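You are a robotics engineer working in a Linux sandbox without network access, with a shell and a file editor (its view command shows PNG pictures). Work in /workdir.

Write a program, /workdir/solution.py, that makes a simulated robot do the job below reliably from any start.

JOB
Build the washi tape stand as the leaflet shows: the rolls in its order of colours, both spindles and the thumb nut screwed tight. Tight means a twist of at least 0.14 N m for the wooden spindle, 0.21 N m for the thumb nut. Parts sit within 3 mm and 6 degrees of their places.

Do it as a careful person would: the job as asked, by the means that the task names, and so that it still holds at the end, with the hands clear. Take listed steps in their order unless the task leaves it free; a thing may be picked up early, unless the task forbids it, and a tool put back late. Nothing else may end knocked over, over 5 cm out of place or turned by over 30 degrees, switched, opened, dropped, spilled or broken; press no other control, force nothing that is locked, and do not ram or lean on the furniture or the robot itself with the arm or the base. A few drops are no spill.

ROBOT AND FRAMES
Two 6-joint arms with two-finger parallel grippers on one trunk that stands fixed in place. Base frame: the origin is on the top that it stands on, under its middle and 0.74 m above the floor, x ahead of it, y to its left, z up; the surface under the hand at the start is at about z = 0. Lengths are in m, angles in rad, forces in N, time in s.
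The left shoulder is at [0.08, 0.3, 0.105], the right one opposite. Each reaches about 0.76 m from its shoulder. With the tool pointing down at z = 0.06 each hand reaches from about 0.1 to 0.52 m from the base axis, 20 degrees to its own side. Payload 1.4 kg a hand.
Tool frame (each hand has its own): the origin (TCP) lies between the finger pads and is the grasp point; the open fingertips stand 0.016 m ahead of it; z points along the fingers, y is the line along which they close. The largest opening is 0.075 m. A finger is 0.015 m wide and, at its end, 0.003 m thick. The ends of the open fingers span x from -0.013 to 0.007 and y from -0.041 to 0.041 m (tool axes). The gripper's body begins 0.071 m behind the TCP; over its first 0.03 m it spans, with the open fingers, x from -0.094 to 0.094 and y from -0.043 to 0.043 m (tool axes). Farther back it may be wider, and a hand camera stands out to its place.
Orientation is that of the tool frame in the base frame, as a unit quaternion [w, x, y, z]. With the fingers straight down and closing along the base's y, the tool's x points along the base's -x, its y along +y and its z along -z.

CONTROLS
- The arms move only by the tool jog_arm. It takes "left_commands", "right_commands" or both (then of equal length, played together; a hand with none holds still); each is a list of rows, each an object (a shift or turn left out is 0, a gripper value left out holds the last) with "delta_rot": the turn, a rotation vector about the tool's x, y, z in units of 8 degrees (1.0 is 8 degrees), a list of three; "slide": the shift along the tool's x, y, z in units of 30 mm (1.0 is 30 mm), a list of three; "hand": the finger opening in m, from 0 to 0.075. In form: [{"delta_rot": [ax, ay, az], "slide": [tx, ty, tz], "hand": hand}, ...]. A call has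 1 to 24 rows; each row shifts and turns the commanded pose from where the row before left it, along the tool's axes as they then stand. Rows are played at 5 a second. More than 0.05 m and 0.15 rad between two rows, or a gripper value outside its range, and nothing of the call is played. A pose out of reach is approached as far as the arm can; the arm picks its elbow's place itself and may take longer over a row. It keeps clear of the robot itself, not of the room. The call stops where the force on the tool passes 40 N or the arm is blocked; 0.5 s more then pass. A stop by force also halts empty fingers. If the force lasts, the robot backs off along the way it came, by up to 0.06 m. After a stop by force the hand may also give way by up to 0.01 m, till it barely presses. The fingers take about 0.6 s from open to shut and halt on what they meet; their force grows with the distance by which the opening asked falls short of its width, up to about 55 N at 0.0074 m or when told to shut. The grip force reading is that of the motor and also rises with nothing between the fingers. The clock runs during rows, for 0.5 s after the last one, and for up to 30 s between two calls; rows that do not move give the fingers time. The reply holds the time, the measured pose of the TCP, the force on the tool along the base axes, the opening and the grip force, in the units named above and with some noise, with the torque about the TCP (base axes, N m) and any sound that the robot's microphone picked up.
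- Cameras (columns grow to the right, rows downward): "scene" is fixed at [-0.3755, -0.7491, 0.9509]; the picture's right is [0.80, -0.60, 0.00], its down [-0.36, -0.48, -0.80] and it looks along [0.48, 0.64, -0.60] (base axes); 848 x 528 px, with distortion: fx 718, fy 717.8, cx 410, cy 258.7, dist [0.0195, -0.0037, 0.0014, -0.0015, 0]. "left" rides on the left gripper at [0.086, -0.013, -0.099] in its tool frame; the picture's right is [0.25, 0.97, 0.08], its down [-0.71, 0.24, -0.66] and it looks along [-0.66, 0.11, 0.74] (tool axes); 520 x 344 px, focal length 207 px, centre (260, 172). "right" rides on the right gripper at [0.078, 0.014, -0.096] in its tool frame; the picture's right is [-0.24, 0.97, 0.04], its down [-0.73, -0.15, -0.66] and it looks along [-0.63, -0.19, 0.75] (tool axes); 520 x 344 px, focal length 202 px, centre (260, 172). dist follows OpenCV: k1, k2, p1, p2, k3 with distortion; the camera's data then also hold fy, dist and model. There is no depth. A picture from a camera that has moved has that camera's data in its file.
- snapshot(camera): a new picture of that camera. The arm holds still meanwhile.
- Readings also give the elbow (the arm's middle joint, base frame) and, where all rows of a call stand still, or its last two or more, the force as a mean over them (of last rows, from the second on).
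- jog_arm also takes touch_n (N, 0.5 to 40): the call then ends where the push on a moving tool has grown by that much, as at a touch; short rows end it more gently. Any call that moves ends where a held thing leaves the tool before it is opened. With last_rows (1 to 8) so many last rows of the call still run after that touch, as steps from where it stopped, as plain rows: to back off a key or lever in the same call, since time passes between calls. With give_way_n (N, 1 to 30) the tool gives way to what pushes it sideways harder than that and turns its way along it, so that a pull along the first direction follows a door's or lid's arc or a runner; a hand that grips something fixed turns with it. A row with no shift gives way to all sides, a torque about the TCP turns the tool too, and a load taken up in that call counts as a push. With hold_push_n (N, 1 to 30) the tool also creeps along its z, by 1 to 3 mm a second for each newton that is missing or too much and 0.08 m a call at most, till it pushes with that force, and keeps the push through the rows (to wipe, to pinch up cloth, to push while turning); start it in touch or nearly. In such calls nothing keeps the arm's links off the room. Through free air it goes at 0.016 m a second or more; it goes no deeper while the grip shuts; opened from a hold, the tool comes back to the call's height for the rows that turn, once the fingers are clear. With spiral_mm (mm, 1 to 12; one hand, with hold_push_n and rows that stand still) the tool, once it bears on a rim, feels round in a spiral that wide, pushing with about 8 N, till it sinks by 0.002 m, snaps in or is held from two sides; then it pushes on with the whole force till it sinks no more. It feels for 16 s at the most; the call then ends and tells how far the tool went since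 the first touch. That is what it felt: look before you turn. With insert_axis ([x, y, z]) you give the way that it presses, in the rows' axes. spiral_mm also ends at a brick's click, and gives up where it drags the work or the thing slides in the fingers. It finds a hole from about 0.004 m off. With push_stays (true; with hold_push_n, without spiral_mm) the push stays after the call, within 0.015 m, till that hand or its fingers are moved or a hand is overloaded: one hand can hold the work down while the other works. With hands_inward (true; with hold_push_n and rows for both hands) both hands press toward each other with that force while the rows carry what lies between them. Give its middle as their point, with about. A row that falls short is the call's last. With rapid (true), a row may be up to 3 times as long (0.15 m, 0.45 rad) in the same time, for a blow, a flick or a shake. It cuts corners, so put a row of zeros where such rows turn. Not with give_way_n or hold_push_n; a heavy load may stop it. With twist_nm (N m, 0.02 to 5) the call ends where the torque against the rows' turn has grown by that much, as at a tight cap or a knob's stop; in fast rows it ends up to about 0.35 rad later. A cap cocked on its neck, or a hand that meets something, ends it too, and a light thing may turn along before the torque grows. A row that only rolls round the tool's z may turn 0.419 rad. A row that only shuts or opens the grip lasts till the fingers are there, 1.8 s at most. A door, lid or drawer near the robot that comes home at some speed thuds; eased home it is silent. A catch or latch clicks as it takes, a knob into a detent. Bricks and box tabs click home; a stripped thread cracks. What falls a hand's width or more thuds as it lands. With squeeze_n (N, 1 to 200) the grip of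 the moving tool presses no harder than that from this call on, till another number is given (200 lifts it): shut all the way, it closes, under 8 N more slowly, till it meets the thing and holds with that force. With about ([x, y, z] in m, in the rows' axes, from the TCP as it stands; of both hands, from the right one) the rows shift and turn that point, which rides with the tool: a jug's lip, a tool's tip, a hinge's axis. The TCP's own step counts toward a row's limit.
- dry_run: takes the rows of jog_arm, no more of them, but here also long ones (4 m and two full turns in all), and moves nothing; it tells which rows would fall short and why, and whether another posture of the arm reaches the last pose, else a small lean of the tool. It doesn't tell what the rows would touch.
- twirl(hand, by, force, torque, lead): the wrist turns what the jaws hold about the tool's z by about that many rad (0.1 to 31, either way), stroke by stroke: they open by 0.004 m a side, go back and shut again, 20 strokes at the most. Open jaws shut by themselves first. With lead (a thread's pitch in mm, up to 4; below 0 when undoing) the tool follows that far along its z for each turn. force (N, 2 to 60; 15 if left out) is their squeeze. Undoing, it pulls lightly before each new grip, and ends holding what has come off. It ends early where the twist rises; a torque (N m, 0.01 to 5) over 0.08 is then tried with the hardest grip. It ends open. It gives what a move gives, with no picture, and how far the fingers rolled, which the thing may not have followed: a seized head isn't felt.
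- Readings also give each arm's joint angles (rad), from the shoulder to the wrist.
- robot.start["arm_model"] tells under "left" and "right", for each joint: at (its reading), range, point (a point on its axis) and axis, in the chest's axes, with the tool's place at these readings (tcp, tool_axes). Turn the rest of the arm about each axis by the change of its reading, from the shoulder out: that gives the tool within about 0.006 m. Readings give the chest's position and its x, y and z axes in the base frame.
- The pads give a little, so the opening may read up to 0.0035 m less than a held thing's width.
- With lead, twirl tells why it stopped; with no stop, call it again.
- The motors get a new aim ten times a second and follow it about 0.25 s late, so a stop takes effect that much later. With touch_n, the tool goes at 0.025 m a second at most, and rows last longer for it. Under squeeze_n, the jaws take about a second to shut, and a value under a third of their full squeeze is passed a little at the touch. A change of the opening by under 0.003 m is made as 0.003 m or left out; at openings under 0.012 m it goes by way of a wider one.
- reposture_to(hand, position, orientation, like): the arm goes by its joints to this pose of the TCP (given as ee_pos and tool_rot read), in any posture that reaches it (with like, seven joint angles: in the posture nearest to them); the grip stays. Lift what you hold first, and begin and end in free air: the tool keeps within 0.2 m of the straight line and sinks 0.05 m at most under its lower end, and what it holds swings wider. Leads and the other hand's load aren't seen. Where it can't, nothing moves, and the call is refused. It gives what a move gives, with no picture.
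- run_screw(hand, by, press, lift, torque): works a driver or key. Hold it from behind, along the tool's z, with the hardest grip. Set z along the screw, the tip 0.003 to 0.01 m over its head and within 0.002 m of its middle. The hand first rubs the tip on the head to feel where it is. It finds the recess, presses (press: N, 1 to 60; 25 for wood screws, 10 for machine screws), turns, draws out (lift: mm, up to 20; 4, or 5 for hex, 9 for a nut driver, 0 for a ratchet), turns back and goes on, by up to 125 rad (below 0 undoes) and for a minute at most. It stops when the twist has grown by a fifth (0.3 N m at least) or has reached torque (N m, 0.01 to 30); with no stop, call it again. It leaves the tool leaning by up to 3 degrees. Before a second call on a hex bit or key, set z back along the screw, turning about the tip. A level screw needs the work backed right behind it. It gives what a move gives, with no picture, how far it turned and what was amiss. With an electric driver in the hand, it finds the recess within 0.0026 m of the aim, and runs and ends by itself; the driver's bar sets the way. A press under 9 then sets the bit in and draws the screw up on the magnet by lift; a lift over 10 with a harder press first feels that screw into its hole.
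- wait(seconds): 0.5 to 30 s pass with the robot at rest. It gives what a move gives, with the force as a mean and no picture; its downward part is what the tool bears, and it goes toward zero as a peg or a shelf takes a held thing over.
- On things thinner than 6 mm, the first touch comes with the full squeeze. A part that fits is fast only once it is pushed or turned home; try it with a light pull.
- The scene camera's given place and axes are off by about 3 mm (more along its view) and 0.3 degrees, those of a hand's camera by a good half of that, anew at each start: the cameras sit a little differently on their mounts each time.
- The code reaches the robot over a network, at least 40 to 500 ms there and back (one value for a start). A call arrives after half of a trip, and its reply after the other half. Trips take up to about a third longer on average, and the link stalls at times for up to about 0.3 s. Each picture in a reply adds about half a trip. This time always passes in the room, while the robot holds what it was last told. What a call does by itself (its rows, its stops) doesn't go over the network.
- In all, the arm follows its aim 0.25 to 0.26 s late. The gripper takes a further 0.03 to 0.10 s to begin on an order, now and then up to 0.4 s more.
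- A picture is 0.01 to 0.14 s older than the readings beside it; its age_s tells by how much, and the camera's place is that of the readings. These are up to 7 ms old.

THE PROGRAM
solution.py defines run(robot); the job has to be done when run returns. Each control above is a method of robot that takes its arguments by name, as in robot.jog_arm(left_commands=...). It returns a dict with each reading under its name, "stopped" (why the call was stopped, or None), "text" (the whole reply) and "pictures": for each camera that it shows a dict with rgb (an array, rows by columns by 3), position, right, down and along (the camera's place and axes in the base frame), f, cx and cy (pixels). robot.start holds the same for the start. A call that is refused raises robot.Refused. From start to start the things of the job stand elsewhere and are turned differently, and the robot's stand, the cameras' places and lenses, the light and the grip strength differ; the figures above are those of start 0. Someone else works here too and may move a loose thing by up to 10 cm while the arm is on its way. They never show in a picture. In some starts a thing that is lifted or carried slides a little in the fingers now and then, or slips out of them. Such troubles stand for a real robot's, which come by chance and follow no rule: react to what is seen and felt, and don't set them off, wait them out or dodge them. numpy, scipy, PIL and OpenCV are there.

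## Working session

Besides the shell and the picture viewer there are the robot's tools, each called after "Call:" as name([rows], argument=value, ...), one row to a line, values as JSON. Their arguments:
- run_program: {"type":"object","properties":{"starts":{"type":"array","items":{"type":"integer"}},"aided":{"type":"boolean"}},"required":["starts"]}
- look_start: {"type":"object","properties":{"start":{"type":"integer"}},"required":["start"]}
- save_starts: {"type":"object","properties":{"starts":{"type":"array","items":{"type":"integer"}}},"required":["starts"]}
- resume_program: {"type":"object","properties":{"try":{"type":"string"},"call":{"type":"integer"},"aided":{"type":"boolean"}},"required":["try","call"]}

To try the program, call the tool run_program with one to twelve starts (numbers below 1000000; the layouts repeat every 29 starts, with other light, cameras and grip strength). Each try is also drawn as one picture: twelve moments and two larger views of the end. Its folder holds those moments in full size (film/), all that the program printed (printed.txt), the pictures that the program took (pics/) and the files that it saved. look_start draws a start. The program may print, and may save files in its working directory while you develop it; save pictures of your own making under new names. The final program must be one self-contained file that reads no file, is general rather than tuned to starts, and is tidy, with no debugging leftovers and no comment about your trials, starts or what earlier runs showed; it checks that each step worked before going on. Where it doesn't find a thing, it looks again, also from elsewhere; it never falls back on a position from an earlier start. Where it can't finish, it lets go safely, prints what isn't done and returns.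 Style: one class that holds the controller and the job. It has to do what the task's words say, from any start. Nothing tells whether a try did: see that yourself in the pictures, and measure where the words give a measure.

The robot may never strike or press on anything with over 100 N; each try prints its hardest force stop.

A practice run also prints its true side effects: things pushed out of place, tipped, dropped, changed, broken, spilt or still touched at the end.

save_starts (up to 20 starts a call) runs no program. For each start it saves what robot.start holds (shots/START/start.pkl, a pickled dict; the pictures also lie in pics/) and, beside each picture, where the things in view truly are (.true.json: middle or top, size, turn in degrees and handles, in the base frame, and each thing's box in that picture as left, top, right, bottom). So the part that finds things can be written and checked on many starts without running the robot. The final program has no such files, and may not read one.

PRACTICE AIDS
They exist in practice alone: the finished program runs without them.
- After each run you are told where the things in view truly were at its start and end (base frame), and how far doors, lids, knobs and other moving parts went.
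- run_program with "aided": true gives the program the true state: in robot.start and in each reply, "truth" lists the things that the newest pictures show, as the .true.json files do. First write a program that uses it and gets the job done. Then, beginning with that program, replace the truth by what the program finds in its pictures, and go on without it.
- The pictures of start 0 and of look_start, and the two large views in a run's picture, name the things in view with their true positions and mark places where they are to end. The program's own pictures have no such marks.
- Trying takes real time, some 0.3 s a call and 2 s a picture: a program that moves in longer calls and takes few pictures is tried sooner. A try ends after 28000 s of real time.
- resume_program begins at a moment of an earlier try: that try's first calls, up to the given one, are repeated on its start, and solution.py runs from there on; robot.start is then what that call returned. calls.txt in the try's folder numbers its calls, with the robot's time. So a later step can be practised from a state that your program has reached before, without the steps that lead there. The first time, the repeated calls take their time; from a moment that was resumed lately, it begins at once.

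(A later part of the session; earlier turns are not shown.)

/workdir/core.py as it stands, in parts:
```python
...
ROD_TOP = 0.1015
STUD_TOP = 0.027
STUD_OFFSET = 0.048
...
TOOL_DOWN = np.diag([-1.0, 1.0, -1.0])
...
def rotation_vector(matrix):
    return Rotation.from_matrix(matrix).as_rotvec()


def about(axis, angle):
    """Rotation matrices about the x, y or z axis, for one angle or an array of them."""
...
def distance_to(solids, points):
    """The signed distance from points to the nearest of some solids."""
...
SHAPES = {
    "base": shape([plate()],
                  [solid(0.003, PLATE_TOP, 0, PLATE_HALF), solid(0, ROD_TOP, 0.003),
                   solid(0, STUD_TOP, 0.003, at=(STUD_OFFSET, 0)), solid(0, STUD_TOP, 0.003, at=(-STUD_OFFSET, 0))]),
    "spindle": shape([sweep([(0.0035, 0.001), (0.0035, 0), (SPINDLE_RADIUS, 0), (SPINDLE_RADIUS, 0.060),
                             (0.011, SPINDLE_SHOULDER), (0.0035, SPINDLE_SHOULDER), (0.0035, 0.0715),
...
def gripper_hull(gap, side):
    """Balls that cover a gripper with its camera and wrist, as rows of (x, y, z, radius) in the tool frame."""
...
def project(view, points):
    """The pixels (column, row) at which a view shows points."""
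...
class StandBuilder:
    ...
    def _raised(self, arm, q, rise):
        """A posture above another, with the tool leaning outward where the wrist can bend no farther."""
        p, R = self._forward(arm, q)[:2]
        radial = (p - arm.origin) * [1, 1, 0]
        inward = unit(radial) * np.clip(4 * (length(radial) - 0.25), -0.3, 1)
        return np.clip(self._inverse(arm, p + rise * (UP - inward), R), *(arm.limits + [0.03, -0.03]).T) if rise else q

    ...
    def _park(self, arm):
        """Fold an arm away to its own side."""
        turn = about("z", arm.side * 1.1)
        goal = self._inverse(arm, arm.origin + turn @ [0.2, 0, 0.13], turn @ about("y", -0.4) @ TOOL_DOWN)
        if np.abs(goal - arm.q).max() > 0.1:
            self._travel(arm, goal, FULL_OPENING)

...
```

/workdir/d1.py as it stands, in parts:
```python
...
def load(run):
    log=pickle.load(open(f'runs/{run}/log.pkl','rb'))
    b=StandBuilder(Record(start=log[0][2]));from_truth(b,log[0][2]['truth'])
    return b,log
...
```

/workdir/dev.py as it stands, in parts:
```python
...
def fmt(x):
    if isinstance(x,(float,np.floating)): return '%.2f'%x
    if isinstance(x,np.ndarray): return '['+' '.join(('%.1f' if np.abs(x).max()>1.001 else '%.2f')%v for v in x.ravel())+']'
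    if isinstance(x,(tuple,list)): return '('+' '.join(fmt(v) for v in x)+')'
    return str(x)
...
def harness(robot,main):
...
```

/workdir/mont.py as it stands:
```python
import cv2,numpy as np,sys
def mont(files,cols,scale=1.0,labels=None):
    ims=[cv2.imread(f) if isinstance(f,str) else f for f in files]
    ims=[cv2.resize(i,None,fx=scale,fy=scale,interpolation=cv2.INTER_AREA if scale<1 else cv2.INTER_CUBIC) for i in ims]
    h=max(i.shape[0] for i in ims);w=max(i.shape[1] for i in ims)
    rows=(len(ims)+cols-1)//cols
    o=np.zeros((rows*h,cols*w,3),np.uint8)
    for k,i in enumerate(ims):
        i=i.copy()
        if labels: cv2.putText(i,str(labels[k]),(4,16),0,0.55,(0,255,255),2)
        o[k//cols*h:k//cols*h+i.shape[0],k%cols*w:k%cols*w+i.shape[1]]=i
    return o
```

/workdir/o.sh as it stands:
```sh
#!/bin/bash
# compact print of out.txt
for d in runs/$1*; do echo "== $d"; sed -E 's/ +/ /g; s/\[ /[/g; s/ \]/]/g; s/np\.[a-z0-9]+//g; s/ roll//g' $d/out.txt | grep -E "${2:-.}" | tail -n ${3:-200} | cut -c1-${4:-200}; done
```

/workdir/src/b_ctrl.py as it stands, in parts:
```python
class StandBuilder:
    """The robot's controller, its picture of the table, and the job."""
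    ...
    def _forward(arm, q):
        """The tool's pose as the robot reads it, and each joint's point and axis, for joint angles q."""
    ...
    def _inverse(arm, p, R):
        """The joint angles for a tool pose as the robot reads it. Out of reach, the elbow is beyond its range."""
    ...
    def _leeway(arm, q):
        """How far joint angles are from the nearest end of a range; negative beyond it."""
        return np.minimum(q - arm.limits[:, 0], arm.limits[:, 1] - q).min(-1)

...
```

View /workdir/tmp/m1.jpg

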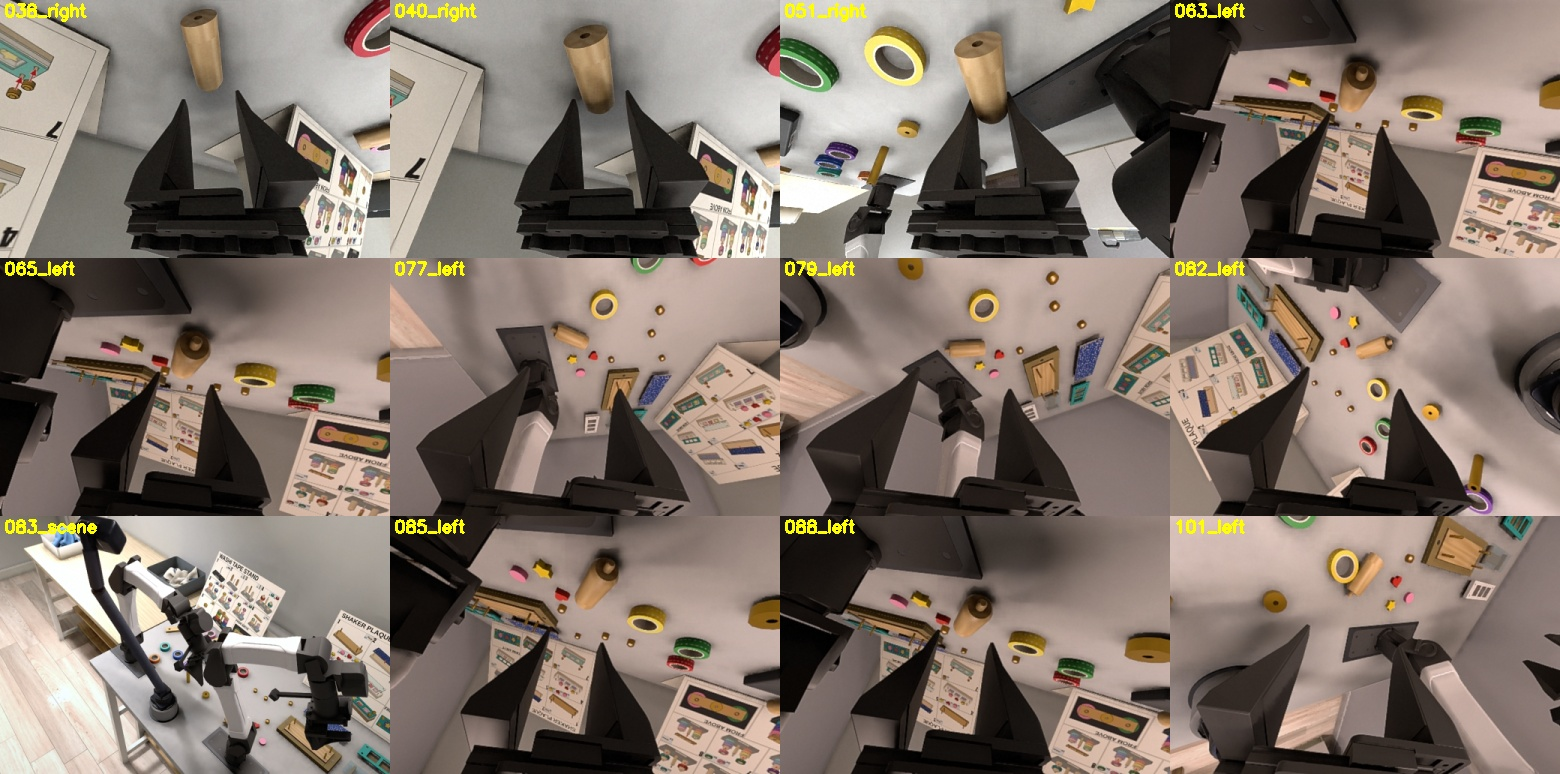

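```bash
cd /workdir && cat > ov.py <<'EOF'
"""overlay of believed poses on logged looks: ov.py run n1,n2,... cols scale"""
import sys,glob,pickle
from dev import *
from mont import mont
run=glob.glob('runs/'+sys.argv[1]+'*')[0]
log=pickle.load(open(run+'/log.pkl','rb'));base,S=pickle.load(open(run+'/states.pkl','rb'))
ns=eval(sys.argv[2]);ims=[];names=[]
kind=lambda n:'roll' if 'roll' in n else 'spindle' if 'spindle' in n else n.split()[-1]
for n,p,R,gap,poses,seen,sc in S:
    if n not in ns: continue
    pic=list(log[n-base][2]['pictures'].values())[0];im=cv2.imdecode(pic['rgb'],1)[...,::-1].copy()
    im=(255*(cv2.resize(im,None,fx=2,fy=2,interpolation=cv2.INTER_CUBIC)/255.)**0.75).astype(np.uint8)
    v=Record(p=p,R=R,dist=None,focal=np.array([pic['f']]*2),centre=np.array([pic['cx'],pic['cy']])-.5)
    for name,(pp,RR) in poses.items():
        e=SHAPES[kind(name)].edges
        f=np.einsum("nij,nj->ni", e[:, 2:4], (p - pp) @ RR - e[:, 0]) > 0
        P=e[(f[:,0]!=f[:,1])|(f[:,0]&e[:,4].any(1)),0]
        if name=='base': P=np.r_[P,[[0,0,ROD_TOP],[STUD_OFFSET,0,STUD_TOP],[-STUD_OFFSET,0,STUD_TOP]]]
        P=P@RR.T+pp;P=P[(P-p)@R[:,2]>0.02]
        col={True:(0,255,0),False:(0,0,255),None:(255,128,0)}[seen.get(name)]
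        for u in project(v,P): cv2.circle(im,tuple(np.clip(u*2+.5,-9,2000).astype(int).tolist()),1,col,-1)
    ims.append(im);names.append(str(n));print(n,fmt(p*1e3),{k.split()[0]:round(float(x),2) for k,x in sc.items()})
cv2.imwrite('tmp/m1.jpg',mont(ims,int(sys.argv[3]),float(sys.argv[4]),names))
EOF
export OMP_NUM_THREADS=1 OPENBLAS_NUM_THREADS=1; python3 ov.py 017_start106 '[51,53]' 2 0.7; python3 - <<'EOF'
import pickle,numpy as np
np.set_printoptions(precision=3,suppress=True,linewidth=200)
log=pickle.load(open('/workdir/runs/017_start106/log.pkl','rb'))
for n in range(49,60):
    nm,k,r=log[n]
    if 'left_ee_pos' in r: print(n,np.array(r['left_ee_pos'])*1e3,np.array(r['left_joint angles']),r['left_wrist_force'], [np.round(np.array(x.get('slide',[0]))*30,1) for x in k['left_commands']][:2])
print(log[0][2]['arm_model']['left']['range'])
EOF
```

```text
51 [23.6 -132.0 73.3] {'thumb': 0.92, 'yellow': 1.0, 'green': 0.96, 'red': 0.91, 'spindle': 0.86}
53 [22.1 -135.5 64.6] {'yellow': 0.99, 'green': 0.97, 'red': 0.87, 'spindle': 0.83}
49 [321.1 -71.6 102.7] [1.089 0.414 0.    1.482 0.787 2.103 0.719] [-0.5, 0.6, 0.2] [array([ -9.1, -17. ,   6.9]), array([ -8.6, -18.5,   6.8])]
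50 [ 143.9 -187.3   57.3] [1.548 0.581 0.    1.442 0.649 2.217 0.869] [0.6, 3.4, -0.2] [array([ 22.2, -35.2,  -9. ]), array([ 23.7, -34.7, -10.2])]
52 [ 141.4 -191.9   48.7] [1.552 0.597 0.    1.456 0.611 2.21  0.873] [-0.3, 0.6, 0.9] [array([16.2, -1.1, 10.1]), array([10.3, -3.1,  9.9])]
54 [ 141.7 -190.3   46.8] [1.552 0.595 0.    1.461 0.609 2.21  0.873] [0.5, -2.4, 1.0] [array([-3.2,  0.9, -3.4]), array([ 7.3, -0.5,  6.8])]
55 [ 141.4 -190.    46. ] [1.552 0.597 0.    1.461 0.609 2.21  0.873] [0.9, -0.3, 0.4] [array([ 1.8, -0.3,  3.2])]
56 [ 141.4 -190.    46. ] [1.552 0.597 0.    1.461 0.609 2.21  0.873] [1.2, 0.4, 0.0] [array([ 2.1, -1.4,  2.3])]
57 [ 141.4 -190.    46. ] [1.552 0.597 0.    1.461 0.609 2.21  0.873] [-0.5, -0.3, 0.4] [array([ 2.1, -1.3,  2.3])]
58 [ 141.4 -190.    46. ] [1.552 0.597 0.    1.461 0.609 2.21  0.873] [0.7, 0.6, -0.2] [array([ 1.9, -1.3,  2.1])]
59 [ 141.3 -190.    46. ] [1.552 0.597 0.    1.461 0.609 2.21  0.873] [0.3, 0.9, -0.2] [array([0])]
[[-2.58309, 3.01942], [-1.53589, 2.05949], [0.0, 0.0], [0.03491, 3.05433], [-1.53589, 1.53589], [0.03491, 3.10669], [-2.05949, 2.05949]]
```

View /workdir/tmp/m1.jpg

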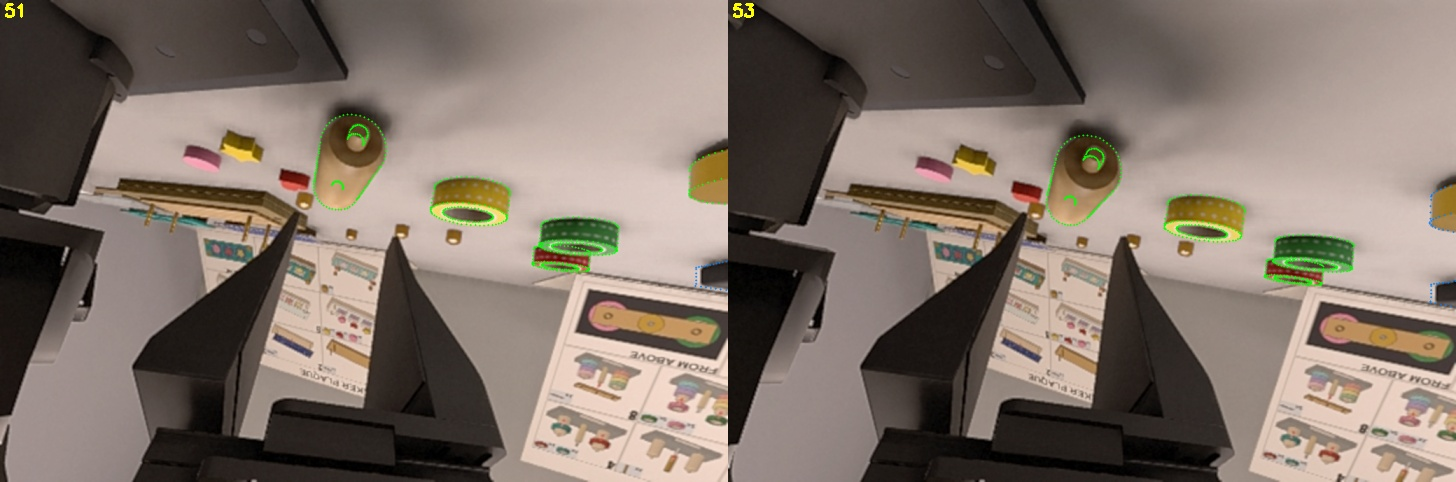

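```bash
cd /workdir && python3 - <<'EOF'
import pickle,numpy as np
log=pickle.load(open('/workdir/runs/017_start106/log.pkl','rb'))
for n in (52,56):
    print(log[n][2]['text']); print([k for k in log[n][2].keys()])
EOF
grep -n "dry_run" *.py | head
```

```text
time: 94.0
left_ee_pos: [0.1414, -0.1919, 0.0487]
left_tool_rot: [0.364, 0.238, 0.895, -0.104]
left_wrist_force: [-0.3, 0.6, 0.9]
left_moment: [0.02, 0.0, 0.02]
left_finger_gap: 0.042
left_finger_force: 0.0
left_joint angles: [1.552, 0.597, 0.0, 1.456, 0.611, 2.21, 0.873]
left_elbow: [0.063, 0.132, 0.3231]
left hand out of reach, approached as far as the arm can: row 2 (row 2: the arm would meet the robot's body; short by 0.014 m and 0.0 rad)
right_ee_pos: [0.1484, -0.478, 0.2375]
right_tool_rot: [0.166, 0.518, 0.832, -0.104]
right_wrist_force: [-0.3, 0.4, -0.7]
right_moment: [0.0, -0.05, 0.04]
right_finger_gap: 0.075
right_finger_force: 0.2
right_joint angles: [-1.108, -0.358, 0.0, 1.655, 1.45, 1.574, 0.005]
right_elbow: [0.0279, -0.2349, 0.3521]
left joints allow a turn about the tool's z of: [0.0, -1.047]
chest position: [0.0001, 0.0, 0.105]
chest axes: [[1.0, 0.0, 0.0], [0.0, 1.0, 0.0], [0.0, 0.0, 1.0]]
['stopped', 'text', 'time', 'left_ee_pos', 'left_tool_rot', 'left_wrist_force', 'left_moment', 'left_finger_gap', 'left_finger_force', 'left_joint angles', 'left_elbow', 'left hand out of reach, approached as far as the arm can', 'right_ee_pos', 'right_tool_rot', 'right_wrist_force', 'right_moment', 'right_finger_gap', 'right_finger_force', 'right_joint angles', 'right_elbow', "left joints allow a turn about the tool's z of", 'chest position', 'chest axes', 'truth', 'pictures']
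time: 96.7
left_ee_pos: [0.1414, -0.19, 0.046]
left_tool_rot: [0.364, 0.238, 0.895, -0.101]
left_wrist_force: [1.2, 0.4, 0.0]
left_moment: [0.02, 0.0, -0.02]
left_finger_gap: 0.042
left_finger_force: 0.1
left_joint angles: [1.552, 0.597, 0.0, 1.461, 0.609, 2.21, 0.873]
left_elbow: [0.0629, 0.1319, 0.3229]
left hand out of reach, approached as far as the arm can: row 1 (row 1: the arm would meet the robot's body; short by 0.003 m and 0.0 rad)
right_ee_pos: [0.1484, -0.478, 0.2375]
right_tool_rot: [0.166, 0.518, 0.832, -0.104]
right_wrist_force: [0.0, 0.4, -0.6]
right_moment: [-0.03, 0.0, -0.03]
right_finger_gap: 0.075
right_finger_force: 0.1
right_joint angles: [-1.108, -0.358, 0.0, 1.655, 1.45, 1.574, 0.005]
right_elbow: [0.0279, -0.2349, 0.3521]
left joints allow a turn about the tool's z of: [0.0, -1.047]
chest position: [0.0001, 0.0, 0.105]
chest axes: [[1.0, 0.0, 0.0], [0.0, 1.0, 0.0], [0.0, 0.0, 1.0]]
['stopped', 'text', 'time', 'left_ee_pos', 'left_tool_rot', 'left_wrist_force', 'left_moment', 'left_finger_gap', 'left_finger_force', 'left_joint angles', 'left_elbow', 'left hand out of reach, approached as far as the arm can', 'right_ee_pos', 'right_tool_rot', 'right_wrist_force', 'right_moment', 'right_finger_gap', 'right_finger_force', 'right_joint angles', 'right_elbow', "left joints allow a turn about the tool's z of", 'chest position', 'chest axes', 'truth', 'pictures']
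```

```bash
cd /workdir && cat > e1.py <<'EOF'
from dev import *
def main(r):
    b=StandBuilder(r);rng=np.random.default_rng(int(abs(r.start['left_ee_pos'][0])*1e5))
    for a in b.arms.values(): b._park(a)
    out=[]
    for i in range(700):
        arm=b.left if i%3 else b.right
        while 1:
            p=rng.uniform([-0.02,-0.27,0.01],[0.2,0.2,0.1])*[1,arm.side,1]
            R=about('z',rng.uniform(-3.2,3.2))@about('y',rng.uniform(-0.95,0.95))@TOOL_DOWN
            q=b._inverse(arm,p,R)
            if b._leeway(arm,q)>0.05: break
        P,RR=b._forward(arm,np.r_[np.linspace(arm.q,b._raised(arm,q,0.1),8),[q]])[:2]
        rows=[{"slide":((P[k+1]-P[k])@RR[k]/0.03).tolist(),"delta_rot":(rotation_vector(RR[k].T@RR[k+1])/np.radians(8)).tolist()} for k in range(len(P)-1)]
        try: t=r._r.dry_run(**{arm.name+'_commands':rows})
        except r.Refused as e: t={'text':'REFUSED '+str(e)}
        out.append((arm.name,q,t['text']))
        if i<3: print(t)
    b.robot=None
    pickle.dump((b,out),open('dry.pkl','wb'))
def run(robot): harness(robot,main)
EOF
sed -i '1i import sys;sys.path.insert(0,"/workdir")' e1.py; cat full.py; cp e1.py solution.py
```

```text
import sys,glob; sys.path.insert(0,'/workdir')
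from dev import *
def main(r): StandBuilder(r).build()
def run(robot): harness(robot,main)
```

Call:
run_program(starts=[0], aided=true)

```text
start 0: the program ran to its end; ended at 72 s after 702 calls; force stops 0; side effects: none; picture: runs/018_start0/film.png
truly, at the start (base frame, m): iron stand base middle [0.383, 0.088, 0.051], turned -91.0 degrees; brass tube middle [0.196, 0.02, 0.032], turned -101.0 degrees; red dotty washi roll middle [0.306, -0.12, 0.007], turned -158.0 degrees; orange dotty washi roll middle [0.259, 0.18, 0.007], turned 52.0 degrees; yellow dotty washi roll middle [0.464, -0.144, 0.007], turned -161.0 degrees; green dotty washi roll middle [0.273, 0.089, 0.007], turned -131.0 degrees; teal dotty washi roll middle [0.317, 0.316, 0.007], turned 39.0 degrees; blue dotty washi roll middle [0.185, 0.305, 0.007], turned 26.0 degrees; purple dotty washi roll middle [0.403, -0.208, 0.007], turned -76.0 degrees; pink dotty washi roll middle [0.114, 0.121, 0.007], turned 125.0 degrees; keeper bar middle [0.439, 0.295, 0.005], turned -133.0 degrees; wooden spindle middle [0.469, 0.179, 0.014], turned -38.0 degrees; wooden spindle middle [0.456, 0.065, 0.014], turned -75.0 degrees; thumb nut middle [0.299, -0.038, 0.007], turned 114.0 degrees; brass press cap middle [0.419, -0.267, 0.006], turned 86.0 degrees; brass press cap middle [0.358, -0.277, 0.006], turned 116.0 degrees
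truly, at the end (base frame, m): iron stand base middle [0.383, 0.088, 0.051], turned -91.0 degrees; red dotty washi roll middle [0.306, -0.12, 0.007], turned -158.0 degrees; orange dotty washi roll middle [0.259, 0.18, 0.007], turned 52.0 degrees; yellow dotty washi roll middle [0.464, -0.144, 0.007], turned -161.0 degrees; teal dotty washi roll middle [0.317, 0.316, 0.007], turned 39.0 degrees; blue dotty washi roll middle [0.185, 0.305, 0.007], turned 26.0 degrees; purple dotty washi roll middle [0.403, -0.208, 0.007], turned -76.0 degrees; pink dotty washi roll middle [0.114, 0.121, 0.007], turned 125.0 degrees; keeper bar middle [0.439, 0.295, 0.005], turned -133.0 degrees; wooden spindle middle [0.469, 0.179, 0.014], turned -38.0 degrees; wooden spindle middle [0.456, 0.065, 0.014], turned -75.0 degrees; thumb nut middle [0.299, -0.038, 0.007], turned 114.0 degrees; pink disc charm middle [0.204, -0.417, 0.004], turned -35.0 degrees; yellow star charm middle [0.263, -0.342, 0.004], turned -68.0 degrees; plaque back middle [0.332, -0.483, 0.027], turned -89.0 degrees; red heart charm middle [0.274, -0.291, 0.004], turned -36.0 degrees
```

```bash
cd /workdir && head -c 1500 runs/018_start0/out.txt; python3 - <<'EOF'
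from dev import *
import re,collections
b,out=pickle.load(open('runs/018_start0/dry.pkl','rb'))
c=collections.Counter(re.sub(r'[-\d.]+','#',t)[:260] for _,_,t in out)
for k,v in c.most_common(12): print(v,k)
EOF
```

```text
{'stopped': None, 'text': "right hand would fall short: row 7, 8 (row 7: the arm would meet the robot's body; short by 0.066 m and 0.367 rad; no clear posture reaches the last pose from here)", 'right hand would fall short': "row 7, 8 (row 7: the arm would meet the robot's body; short by 0.066 m and 0.367 rad; no clear posture reaches the last pose from here)", 'truth': [{'name': 'iron stand base', 'centre': [0.383, 0.088, 0.051], 'size': [0.16, 0.07, 0.102], 'yaw': -91.0, 'tilt': 0, 'foot_top_z': [0.0, 0.102]}, {'name': 'brass tube', 'centre': [0.196, 0.02, 0.032], 'size': [0.014, 0.014, 0.065], 'yaw': -101.0, 'tilt': 0, 'foot_top_z': [0.0, 0.064]}, {'name': 'red dotty washi roll', 'centre': [0.306, -0.12, 0.007], 'size': [0.044, 0.043, 0.015], 'yaw': -158.0, 'tilt': 0, 'foot_top_z': [0.0, 0.015]}, {'name': 'orange dotty washi roll', 'centre': [0.259, 0.18, 0.007], 'size': [0.044, 0.043, 0.015], 'yaw': 52.0, 'tilt': 0, 'foot_top_z': [0.0, 0.015]}, {'name': 'yellow dotty washi roll', 'centre': [0.464, -0.144, 0.007], 'size': [0.044, 0.043, 0.015], 'yaw': -161.0, 'tilt': 0, 'foot_top_z': [0.0, 0.015]}, {'name': 'green dotty washi roll', 'centre': [0.273, 0.089, 0.007], 'size': [0.044, 0.043, 0.015], 'yaw': -131.0, 'tilt': 0, 'foot_top_z': [0.0, 0.015]}, {'name': 'teal dotty washi roll', 'centre': [0.317, 0.316, 0.007], 'size': [0.044, 0.043, 0.015], 'yaw': 39.0, 'tilt': 0, 'foot_top_z': [0.0, 0.015]}, {'name': 'blue dotty washi roll', 'centre': [0.185, 0.305, 0.007], 'size': [359 every row is in reach
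56 left hand would fall short: row # (row #: the arm would meet the robot's body; short by # m and # rad; no clear posture reaches the last pose from here; it does with the tool turned by [#, #, #] rad about the base axes)
53 left hand would fall short: row #, # (row #: the arm would meet the robot's body; short by # m and # rad; no clear posture reaches the last pose from here)
45 left hand would fall short: row # (row #: the arm would meet the robot's body; short by # m and # rad; no clear posture reaches the last pose from here)
28 right hand would fall short: row #, # (row #: the arm would meet the robot's body; short by # m and # rad; no clear posture reaches the last pose from here)
28 left hand would fall short: row #, # (row #: the arm would meet the robot's body; short by # m and # rad; no clear posture reaches the last pose from here; it does with the tool turned by [#, #, #] rad about the base axes)
24 right hand would fall short: row # (row #: the arm would meet the robot's body; short by # m and # rad; no clear posture reaches the last pose from here; it does with the tool turned by [#, #, #] rad about the base axes)
18 right hand would fall short: row #, # (row #: the arm would meet the robot's body; short by # m and # rad; no clear posture reaches the last pose from here; it does with the tool turned by [#, #, #] rad about the base axes)
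14 left hand would fall short: row # (row #: the arm would meet the other arm; short by # m and # rad; no clear posture reaches the last pose from here; it does with the tool turned by [#, #, #] rad about the base axes)
14 left hand would fall short: row #, # (row #: the arm would meet the robot's body; short by # m and # rad; another posture of the arm reaches the last pose)
13 right hand would fall short: row # (row #: the arm would meet the robot's body; short by # m and # rad; no clear posture reaches the last pose from here)
6 left hand would fall short: row # (row #: the arm would meet the robot's body; short by # m and # rad; another posture of the arm reaches the last pose)
```

```bash
cd /workdir && cat > e2.py <<'EOF'
from dev import *
import re
b,out=pickle.load(open('runs/018_start0/dry.pkl','rb'))
rows=[]
# occupancy: points of all OK poses (free space), plotted in slices
free=[];bad=[]
for name,q,t in out:
    arm=b.arms[name]
    ok='every row' in t
    fail='no clear posture' in t and 'meet' in t
    if not(ok or fail): continue
    p,R,pts,_=b._forward(arm,q)
    balls=gripper_hull(0.075,arm.side);P=p+balls[:,:3]@R.T
    c=(distance_to(b.fixtures,P)-balls[:,3]).min()
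    fore=np.linspace(pts[2],pts[3],8);fore=np.r_[fore,pts[4:5]]
    cf=distance_to(b.fixtures[:4],fore).min()
    rows.append((ok,c,cf,'other' in t))
    (free if ok else bad).append((P,fore,c,cf,t))
rows=np.array(rows)
for lo,hi in zip([-1,-.02,-.01,0,.005,.01,.015,.02,.03,.04,.06],[-.02,-.01,0,.005,.01,.015,.02,.03,.04,.06,1]):
    m=(rows[:,1]>=lo)&(rows[:,1]<hi);print(lo,hi,m.sum(),int(rows[m,0].sum()),int(rows[m,3].sum()))
im=np.full((700,1400,3),255,np.uint8)
for ok,c,cf,o in rows: cv2.circle(im,(int(300+c*4000),int(600-cf*2500)),3,(0,160,0) if ok else (255,0,0) if o else (0,0,255),-1)
cv2.line(im,(300,0),(300,700),0);cv2.line(im,(0,600),(700,600),0)
for P,f,*_ in free:
    for x in P[::3]:
        if abs(x[1])<0.2: cv2.circle(im,(int(1050+x[1]*1500),int(450-x[0]*1500)),1,(int(np.clip(x[2]*1200,0,255)),0,255-int(np.clip(x[2]*1200,0,255))),-1)
cv2.circle(im,(1050,450),82,(0,0,0))
cv2.imwrite('tmp/m1.jpg',im)
EOF
python3 e2.py
```

```text
-1 -0.02 181 3 10
-0.02 -0.01 50 12 2
-0.01 0 63 28 8
0 0.005 34 14 4
0.005 0.01 24 19 1
0.01 0.015 37 24 5
0.015 0.02 23 13 3
0.02 0.03 62 56 4
0.03 0.04 46 43 3
0.04 0.06 69 68 1
0.06 1 79 79 0
```

View /workdir/tmp/m1.jpg

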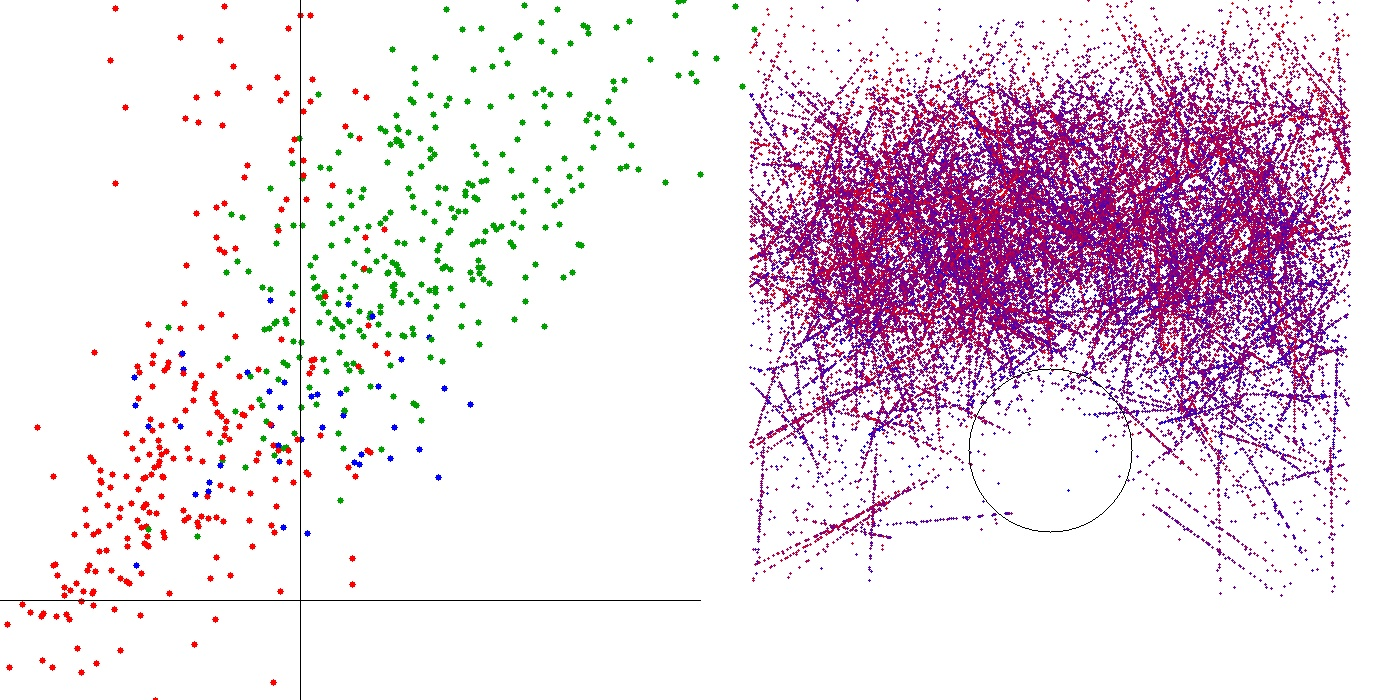

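```bash
cd /workdir && cat > e3.py <<'EOF'
from dev import *
import re
b,out=pickle.load(open('runs/018_start0/dry.pkl','rb'))
out.append(('left',np.array([1.552,0.597,1.461,0.609,2.21,0.873]),'106 no clear posture meet body'))
def feat(name,q):
    arm=b.arms[name]
    p,R,pts,_=b._forward(arm,q)
    balls=gripper_hull(0.075,arm.side);P=p+balls[:,:3]@R.T
    d=np.array([distance_to([f],P)-balls[:,3] for f in b.fixtures])
    i,j=np.unravel_index(d.argmin(),d.shape)
    fore=np.r_[np.linspace(pts[1],pts[2],6),np.linspace(pts[2],pts[3],12),pts[4:5]]
    df=distance_to(b.fixtures[:4],fore)
    return d.min(),i,balls[j],P[j],df.min(),fore[df.argmin()],pts[4]
for name,q,t in out:
    f=feat(name,q)
    if ('no clear posture' in t and 'body' in t and f[0]>0.005) or ('every' in t and f[4]<0.06 and f[0]>0): print(t[:5],name[0],fmt([x*1e3 if k!=1 else x for k,x in enumerate(f)]),re.findall(r'row \d: |by ([\d.]+) m',t)[-1:])
EOF
python3 e3.py
```

```text
left  l (21.24 5 [94.0 -2.0 -94.0 20.0] [14.4 156.6 32.3] 148.21 [65.3 164.4 179.3] [65.3 164.4 179.3]) ['0.004']
left  l (17.19 6 [-90.4 63.5 -54.0 2.8] [52.2 -240.5 114.5] 108.95 [93.5 30.5 273.4] [118.7 -172.8 213.4]) ['0.007']
right r (18.84 5 [-90.4 37.5 -54.0 2.8] [96.2 204.9 33.6] 101.09 [105.0 -19.3 247.1] [135.1 169.8 149.6]) ['0.03']
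left  l (9.37 4 [-44.0 0.0 -120.0 50.0] [143.7 246.4 122.1] 254.01 [79.7 296.1 104.9] [158.3 280.2 150.1]) ['0.016']
left  l (16.53 4 [4.0 39.0 -64.0 9.0] [57.1 234.5 105.3] 201.15 [10.3 238.0 215.2] [10.3 238.0 215.2]) ['0.014']
right r (11.40 6 [4.0 -39.0 -64.0 9.0] [77.4 -242.1 122.5] 189.41 [53.9 -210.5 235.4] [53.9 -210.5 235.4]) ['0.012']
left  l (16.39 5 [-68.4 -59.7 -36.0 2.1] [100.8 207.6 30.5] 145.13 [102.0 143.1 160.8] [102.0 143.1 160.8]) ['0.022']
left  l (16.02 5 [-14.8 37.5 8.0 0.3] [6.8 194.3 21.5] 132.44 [33.1 160.9 197.2] [33.1 160.9 197.2]) ['0.004']
right r (14.70 6 [94.0 2.0 -94.0 20.0] [59.3 -264.1 164.7] 93.21 [32.5 -118.3 212.1] [32.5 -118.3 212.1]) ['0.01']
every r (10.25 2 [-44.0 0.0 -200.0 50.0] [-15.4 97.1 188.8] 39.74 [19.7 3.9 270.4] [6.0 106.3 164.5]) []
left  l (5.12 7 [6.0 46.4 0.0 0.6] [34.1 -187.0 14.9] 65.31 [45.3 1.1 288.0] [38.3 -139.4 188.1]) ['0.03']
left  l (21.85 0 [-90.4 63.5 -54.0 2.8] [19.4 77.2 50.0] 98.61 [2.6 129.7 243.6] [6.4 141.1 170.6]) ['0.007']
left  l (6.48 5 [-14.8 43.5 8.0 0.3] [31.6 185.7 14.6] 121.55 [45.3 144.5 191.3] [45.3 144.5 191.3]) ['0.013']
left  l (12.14 6 [-57.5 56.4 -27.0 1.7] [68.8 -247.6 134.4] 52.87 [32.1 -12.2 288.9] [21.4 -132.0 219.1]) ['0.114']
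left  l (13.18 6 [-68.4 37.5 -36.0 2.1] [48.0 -246.1 125.0] 16.03 [-6.5 -18.1 282.2] [-38.5 -170.8 201.5]) ['0.08']
left  l (17.57 2 [-44.0 0.0 -200.0 50.0] [10.1 100.1 194.5] 59.10 [17.9 78.1 231.8] [24.5 112.8 166.8]) ['0.025']
left  l (13.78 3 [-44.0 0.0 -200.0 50.0] [-19.0 101.7 206.8] 49.47 [-17.2 84.3 244.8] [-7.6 111.1 176.6]) ['0.013']
left  l (13.84 4 [-90.4 63.5 -54.0 2.8] [96.8 256.8 105.5] 203.48 [127.0 189.0 220.7] [127.0 189.0 220.7]) ['0.022']
right r (13.06 5 [-14.8 37.5 8.0 0.3] [11.0 202.6 21.8] 3.33 [-18.5 13.8 260.9] [-55.4 161.1 184.6]) ['0.016']
right r (16.85 3 [94.0 2.0 -94.0 20.0] [-80.5 86.2 115.3] 59.97 [38.9 15.0 286.8] [29.5 155.4 201.1]) ['0.053']
right r (8.05 7 [-46.5 53.1 -18.0 1.4] [78.3 -193.7 21.4] 165.83 [-3.2 -205.2 155.8] [-3.2 -205.2 155.8]) ['0.029']
left  l (14.75 5 [94.0 -26.0 -94.0 20.0] [76.7 223.0 46.8] 184.44 [113.3 176.9 193.3] [113.3 176.9 193.3]) ['0.051']
106 n l (29.85 6 [-29.1 -63.5 -54.0 2.8] [95.3 -236.4 105.8] 85.78 [65.8 -1.8 289.6] [68.5 -146.7 195.8]) []
```

```bash
cd /workdir && ./o.sh 017_start104 'stroke' 200 150 | awk 'NR<=21 && NR>12 || NR>34 && NR<41 || NR>48'; ./o.sh 017_start104 '^#(16[5-9]|17[0-9]|18[0-9]) ' 200 170;  ./o.sh 017_start104 '^#(33[6-9]|3[4-6][0-9]) ' 200 170; export OMP_NUM_THREADS=1 OPENBLAS_NUM_THREADS=1; python3 ov.py 017_start104 '[167,178]+list(range(346,354))' 2 0.7
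```

```text
#133 236s stroke 4.50 z 19.67 twist 0.04 lag 0.01 [0.8 0.1 -2.9] (T [300.0 278.0 13.0] -58 0)
#138 244s stroke 4.88 z 19.32 twist 0.03 lag 0.00 [2.1 -0.1 2.5] (T [300.0 279.0 12.0] 166 0)
#143 252s stroke 5.25 z 18.76 twist 0.10 lag 0.01 [0.90 0.60 0.20] (T [300.0 278.0 12.0] 32 0)
#148 260s stroke 5.63 z 18.36 twist 0.11 lag 0.01 [2.1 0.8 2.4] (T [300.0 278.0 12.0] -102 0)
#153 268s stroke 6.00 z 18.00 twist 0.48 lag 0.06 [2.0 -1.3 1.2] (T [302.0 279.0 12.0] -127 0)
#259 426s stroke 0.42 z 22.95 twist 0.06 lag 0.01 [0.00 -0.70 -0.60] (T [282.0 177.0 17.0] -173 0)
#264 435s stroke 0.83 z 22.38 twist 0.06 lag 0.01 [2.7 -3.4 2.7] (T [281.0 177.0 16.0] 37 0)
#269 443s stroke 1.25 z 21.96 twist 0.05 lag 0.01 [1.6 -2.4 0.7] (T [281.0 177.0 16.0] -113 0)
#274 452s stroke 1.67 z 21.44 twist 0.05 lag 0.01 [2.3 -1.5 1.1] (T [281.0 177.0 15.0] 98 0)
#851 1288s stroke 2.50 z 97.43 twist 0.06 lag 0.01 [0.1 -0.1 1.9] (T [284.0 230.0 89.0] 119 0)
#856 1298s stroke 3.13 z 96.70 twist 0.08 lag 0.01 [2.7 -0.8 0.4] (T [284.0 230.0 88.0] -105 0)
#861 1308s stroke 3.75 z 96.18 twist 0.02 lag 0.01 [3.8 -1.3 0.2] (T [284.0 230.0 88.0] 29 0)
#866 1319s stroke 4.38 z 95.42 twist 0.07 lag 0.01 [0.0 -0.8 1.3] (T [284.0 230.0 87.0] 164 0)
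#871 1329s stroke 5.00 z 94.86 twist 0.05 lag 0.01 [3.2 -0.6 0.9] (T [284.0 230.0 87.0] -62 0)
#876 1340s stroke 5.63 z 94.12 twist 0.03 lag 0.01 [1.8 -1.0 -0.2] (T [284.0 230.0 86.0] 74 0)
== runs/017_start104
#165 283s look 6 base 0.06 ((base 0.06) (spindle 0.10))
#165 283s MOUNTED spindle 1 [-48.5 -0.2 18.0] (T [299.0 272.0 12.0] -146 0) (T [290.0 225.0 -7.0] -101 0)
#165 283s == STEP spindle 2
#165 283s plan spindle 2 left cost 8.10 1.89 2.54 tilt 52.00 via ([0.16 0.01 0.00] 1.00)
#167 288s look 2 base None ((spindle 0.09) (spindle 0.41))
#167 288s SETBACK the spindle 2 is not where it was
#176 300s find spindle 2 4 1.47 [441.6 276.9 14.0] [-1.00 -0.06 0.00]
#176 300s plan spindle 2 left cost 7.96 1.85 2.54 tilt 52.00 via ([0.16 0.04 0.00] 1.00)
#178 308s look 2 base None ((spindle 0.00) (spindle 0.39))
#178 308s SETBACK the spindle 2 is not where it was
#187 322s find spindle 2 4 1.52 [441.8 277.0 14.0] [-1.00 -0.06 0.00]
#187 322s plan spindle 2 left cost 8.12 1.41 2.55 tilt 52.00 via ([0.16 0.04 0.00] 1.00)
#189 329s look 3 base None ((spindle 0.20))
== runs/017_start104
#336 552s look 6 base 0.08 ((base 0.08) (spindle 0.00))
#336 552s MOUNTED spindle 2 [47.6 0.3 18.1] (T [268.0 185.0 12.0] 117 0) (T [284.0 230.0 -7.0] -109 0)
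#336 552s == STEP brass tube
#336 552s plan brass tube left cost 1.06 0.23 0.76 tilt -7.00 via None
#338 555s look 7 base 0.43 ((base 0.43))
#340 556s look 8 base 0.60 ()
#345 562s seized 13.10 [4.4 -0.0 48.7] [-0.20 0.90 0.10]
#348 565s look 11 base 0.26 ((spindle 0.23) (base 0.26)) held 0.91 [4.6 0.4 47.6] [-6.7 -0.3]
#350 566s look 11 base 0.29 ((spindle 0.28) (base 0.29)) held 0.91 [4.5 0.3 47.6] [-6.8 -0.3]
#357 573s lined up 6 ([0.1 -2.8 104.0] [1.4 -0.1])
#358 574s first ([0.1 -2.7 103.6] [2.1 -0.2]) [-0.5 0.8 8.6]
#359 579s push 2.50 22 0.00 sunk -0.03 ([-0.7 -1.8 103.6] [0.16 -0.06]) [1.0 -1.2 -0.2] 0.00
#360 580s push 6.00 1 0.00 sunk 0.26 ([-0.1 -1.6 103.3] [0.28 -0.18]) [0.2 -0.9 8.5] 0.00
#361 585s push 2.50 22 0.00 sunk 1.78 ([0.5 0.8 101.6] [0.06 0.16]) [1.5 -1.5 1.2] 0.01
#362 586s push 6.00 1 0.00 sunk 6.02 ([-0.4 1.2 95.6] [0.50 -0.20]) [-0.10 0.00 -0.50] 0.04
#363 587s push 6.00 1 0.00 sunk 5.73 ([-0.0 1.4 89.8] [0.62 -0.10]) [0.8 -1.2 0.3] 0.01
#364 588s push 6.00 1 0.00 sunk 5.66 ([-0.2 1.6 84.2] [0.50 -0.10]) [1.3 -0.1 0.9] -0.03
#365 591s down 17.00 ([-0.4 2.3 19.7] [0.27 -0.08]) [-0.5 0.3 3.9]
#368 594s look 11 base 0.21 ((spindle 0.27) (base 0.21))
#368 594s MOUNTED brass tube [-0.2 0.7 19.9] (T [293.0 227.0 11.0] -69 0) (T [284.0 230.0 -7.0] -109 0)
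#368 594s == STEP red
#368 594s plan red left cost 0.73 0.25 0.48 tilt 0.00 via None
167 [260.4 251.8 93.5] {'spindle': 0.41, 'thumb': 0.94, 'purple': 0.97}
178 [260.2 252.6 92.9] {'spindle': 0.39, 'thumb': 0.95, 'purple': 0.94}
348 [199.7 228.1 252.3] {'spindle': 0.9, 'keeper': 0.97, 'base': 0.26, 'red': 0.98, 'green': 0.98, 'orange': 1.0, 'thumb': 0.99, 'yellow': 0.98, 'blue': 0.98, 'purple': 0.97, 'pink': 0.98, 'brass': 0.91}
350 [201.1 230.1 242.9] {'spindle': 0.86, 'keeper': 0.97, 'base': 0.29, 'red': 0.97, 'green': 0.98, 'orange': 0.97, 'thumb': 0.98, 'yellow': 0.97, 'blue': 0.98, 'purple': 0.98, 'pink': 0.99, 'brass': 0.91}
```

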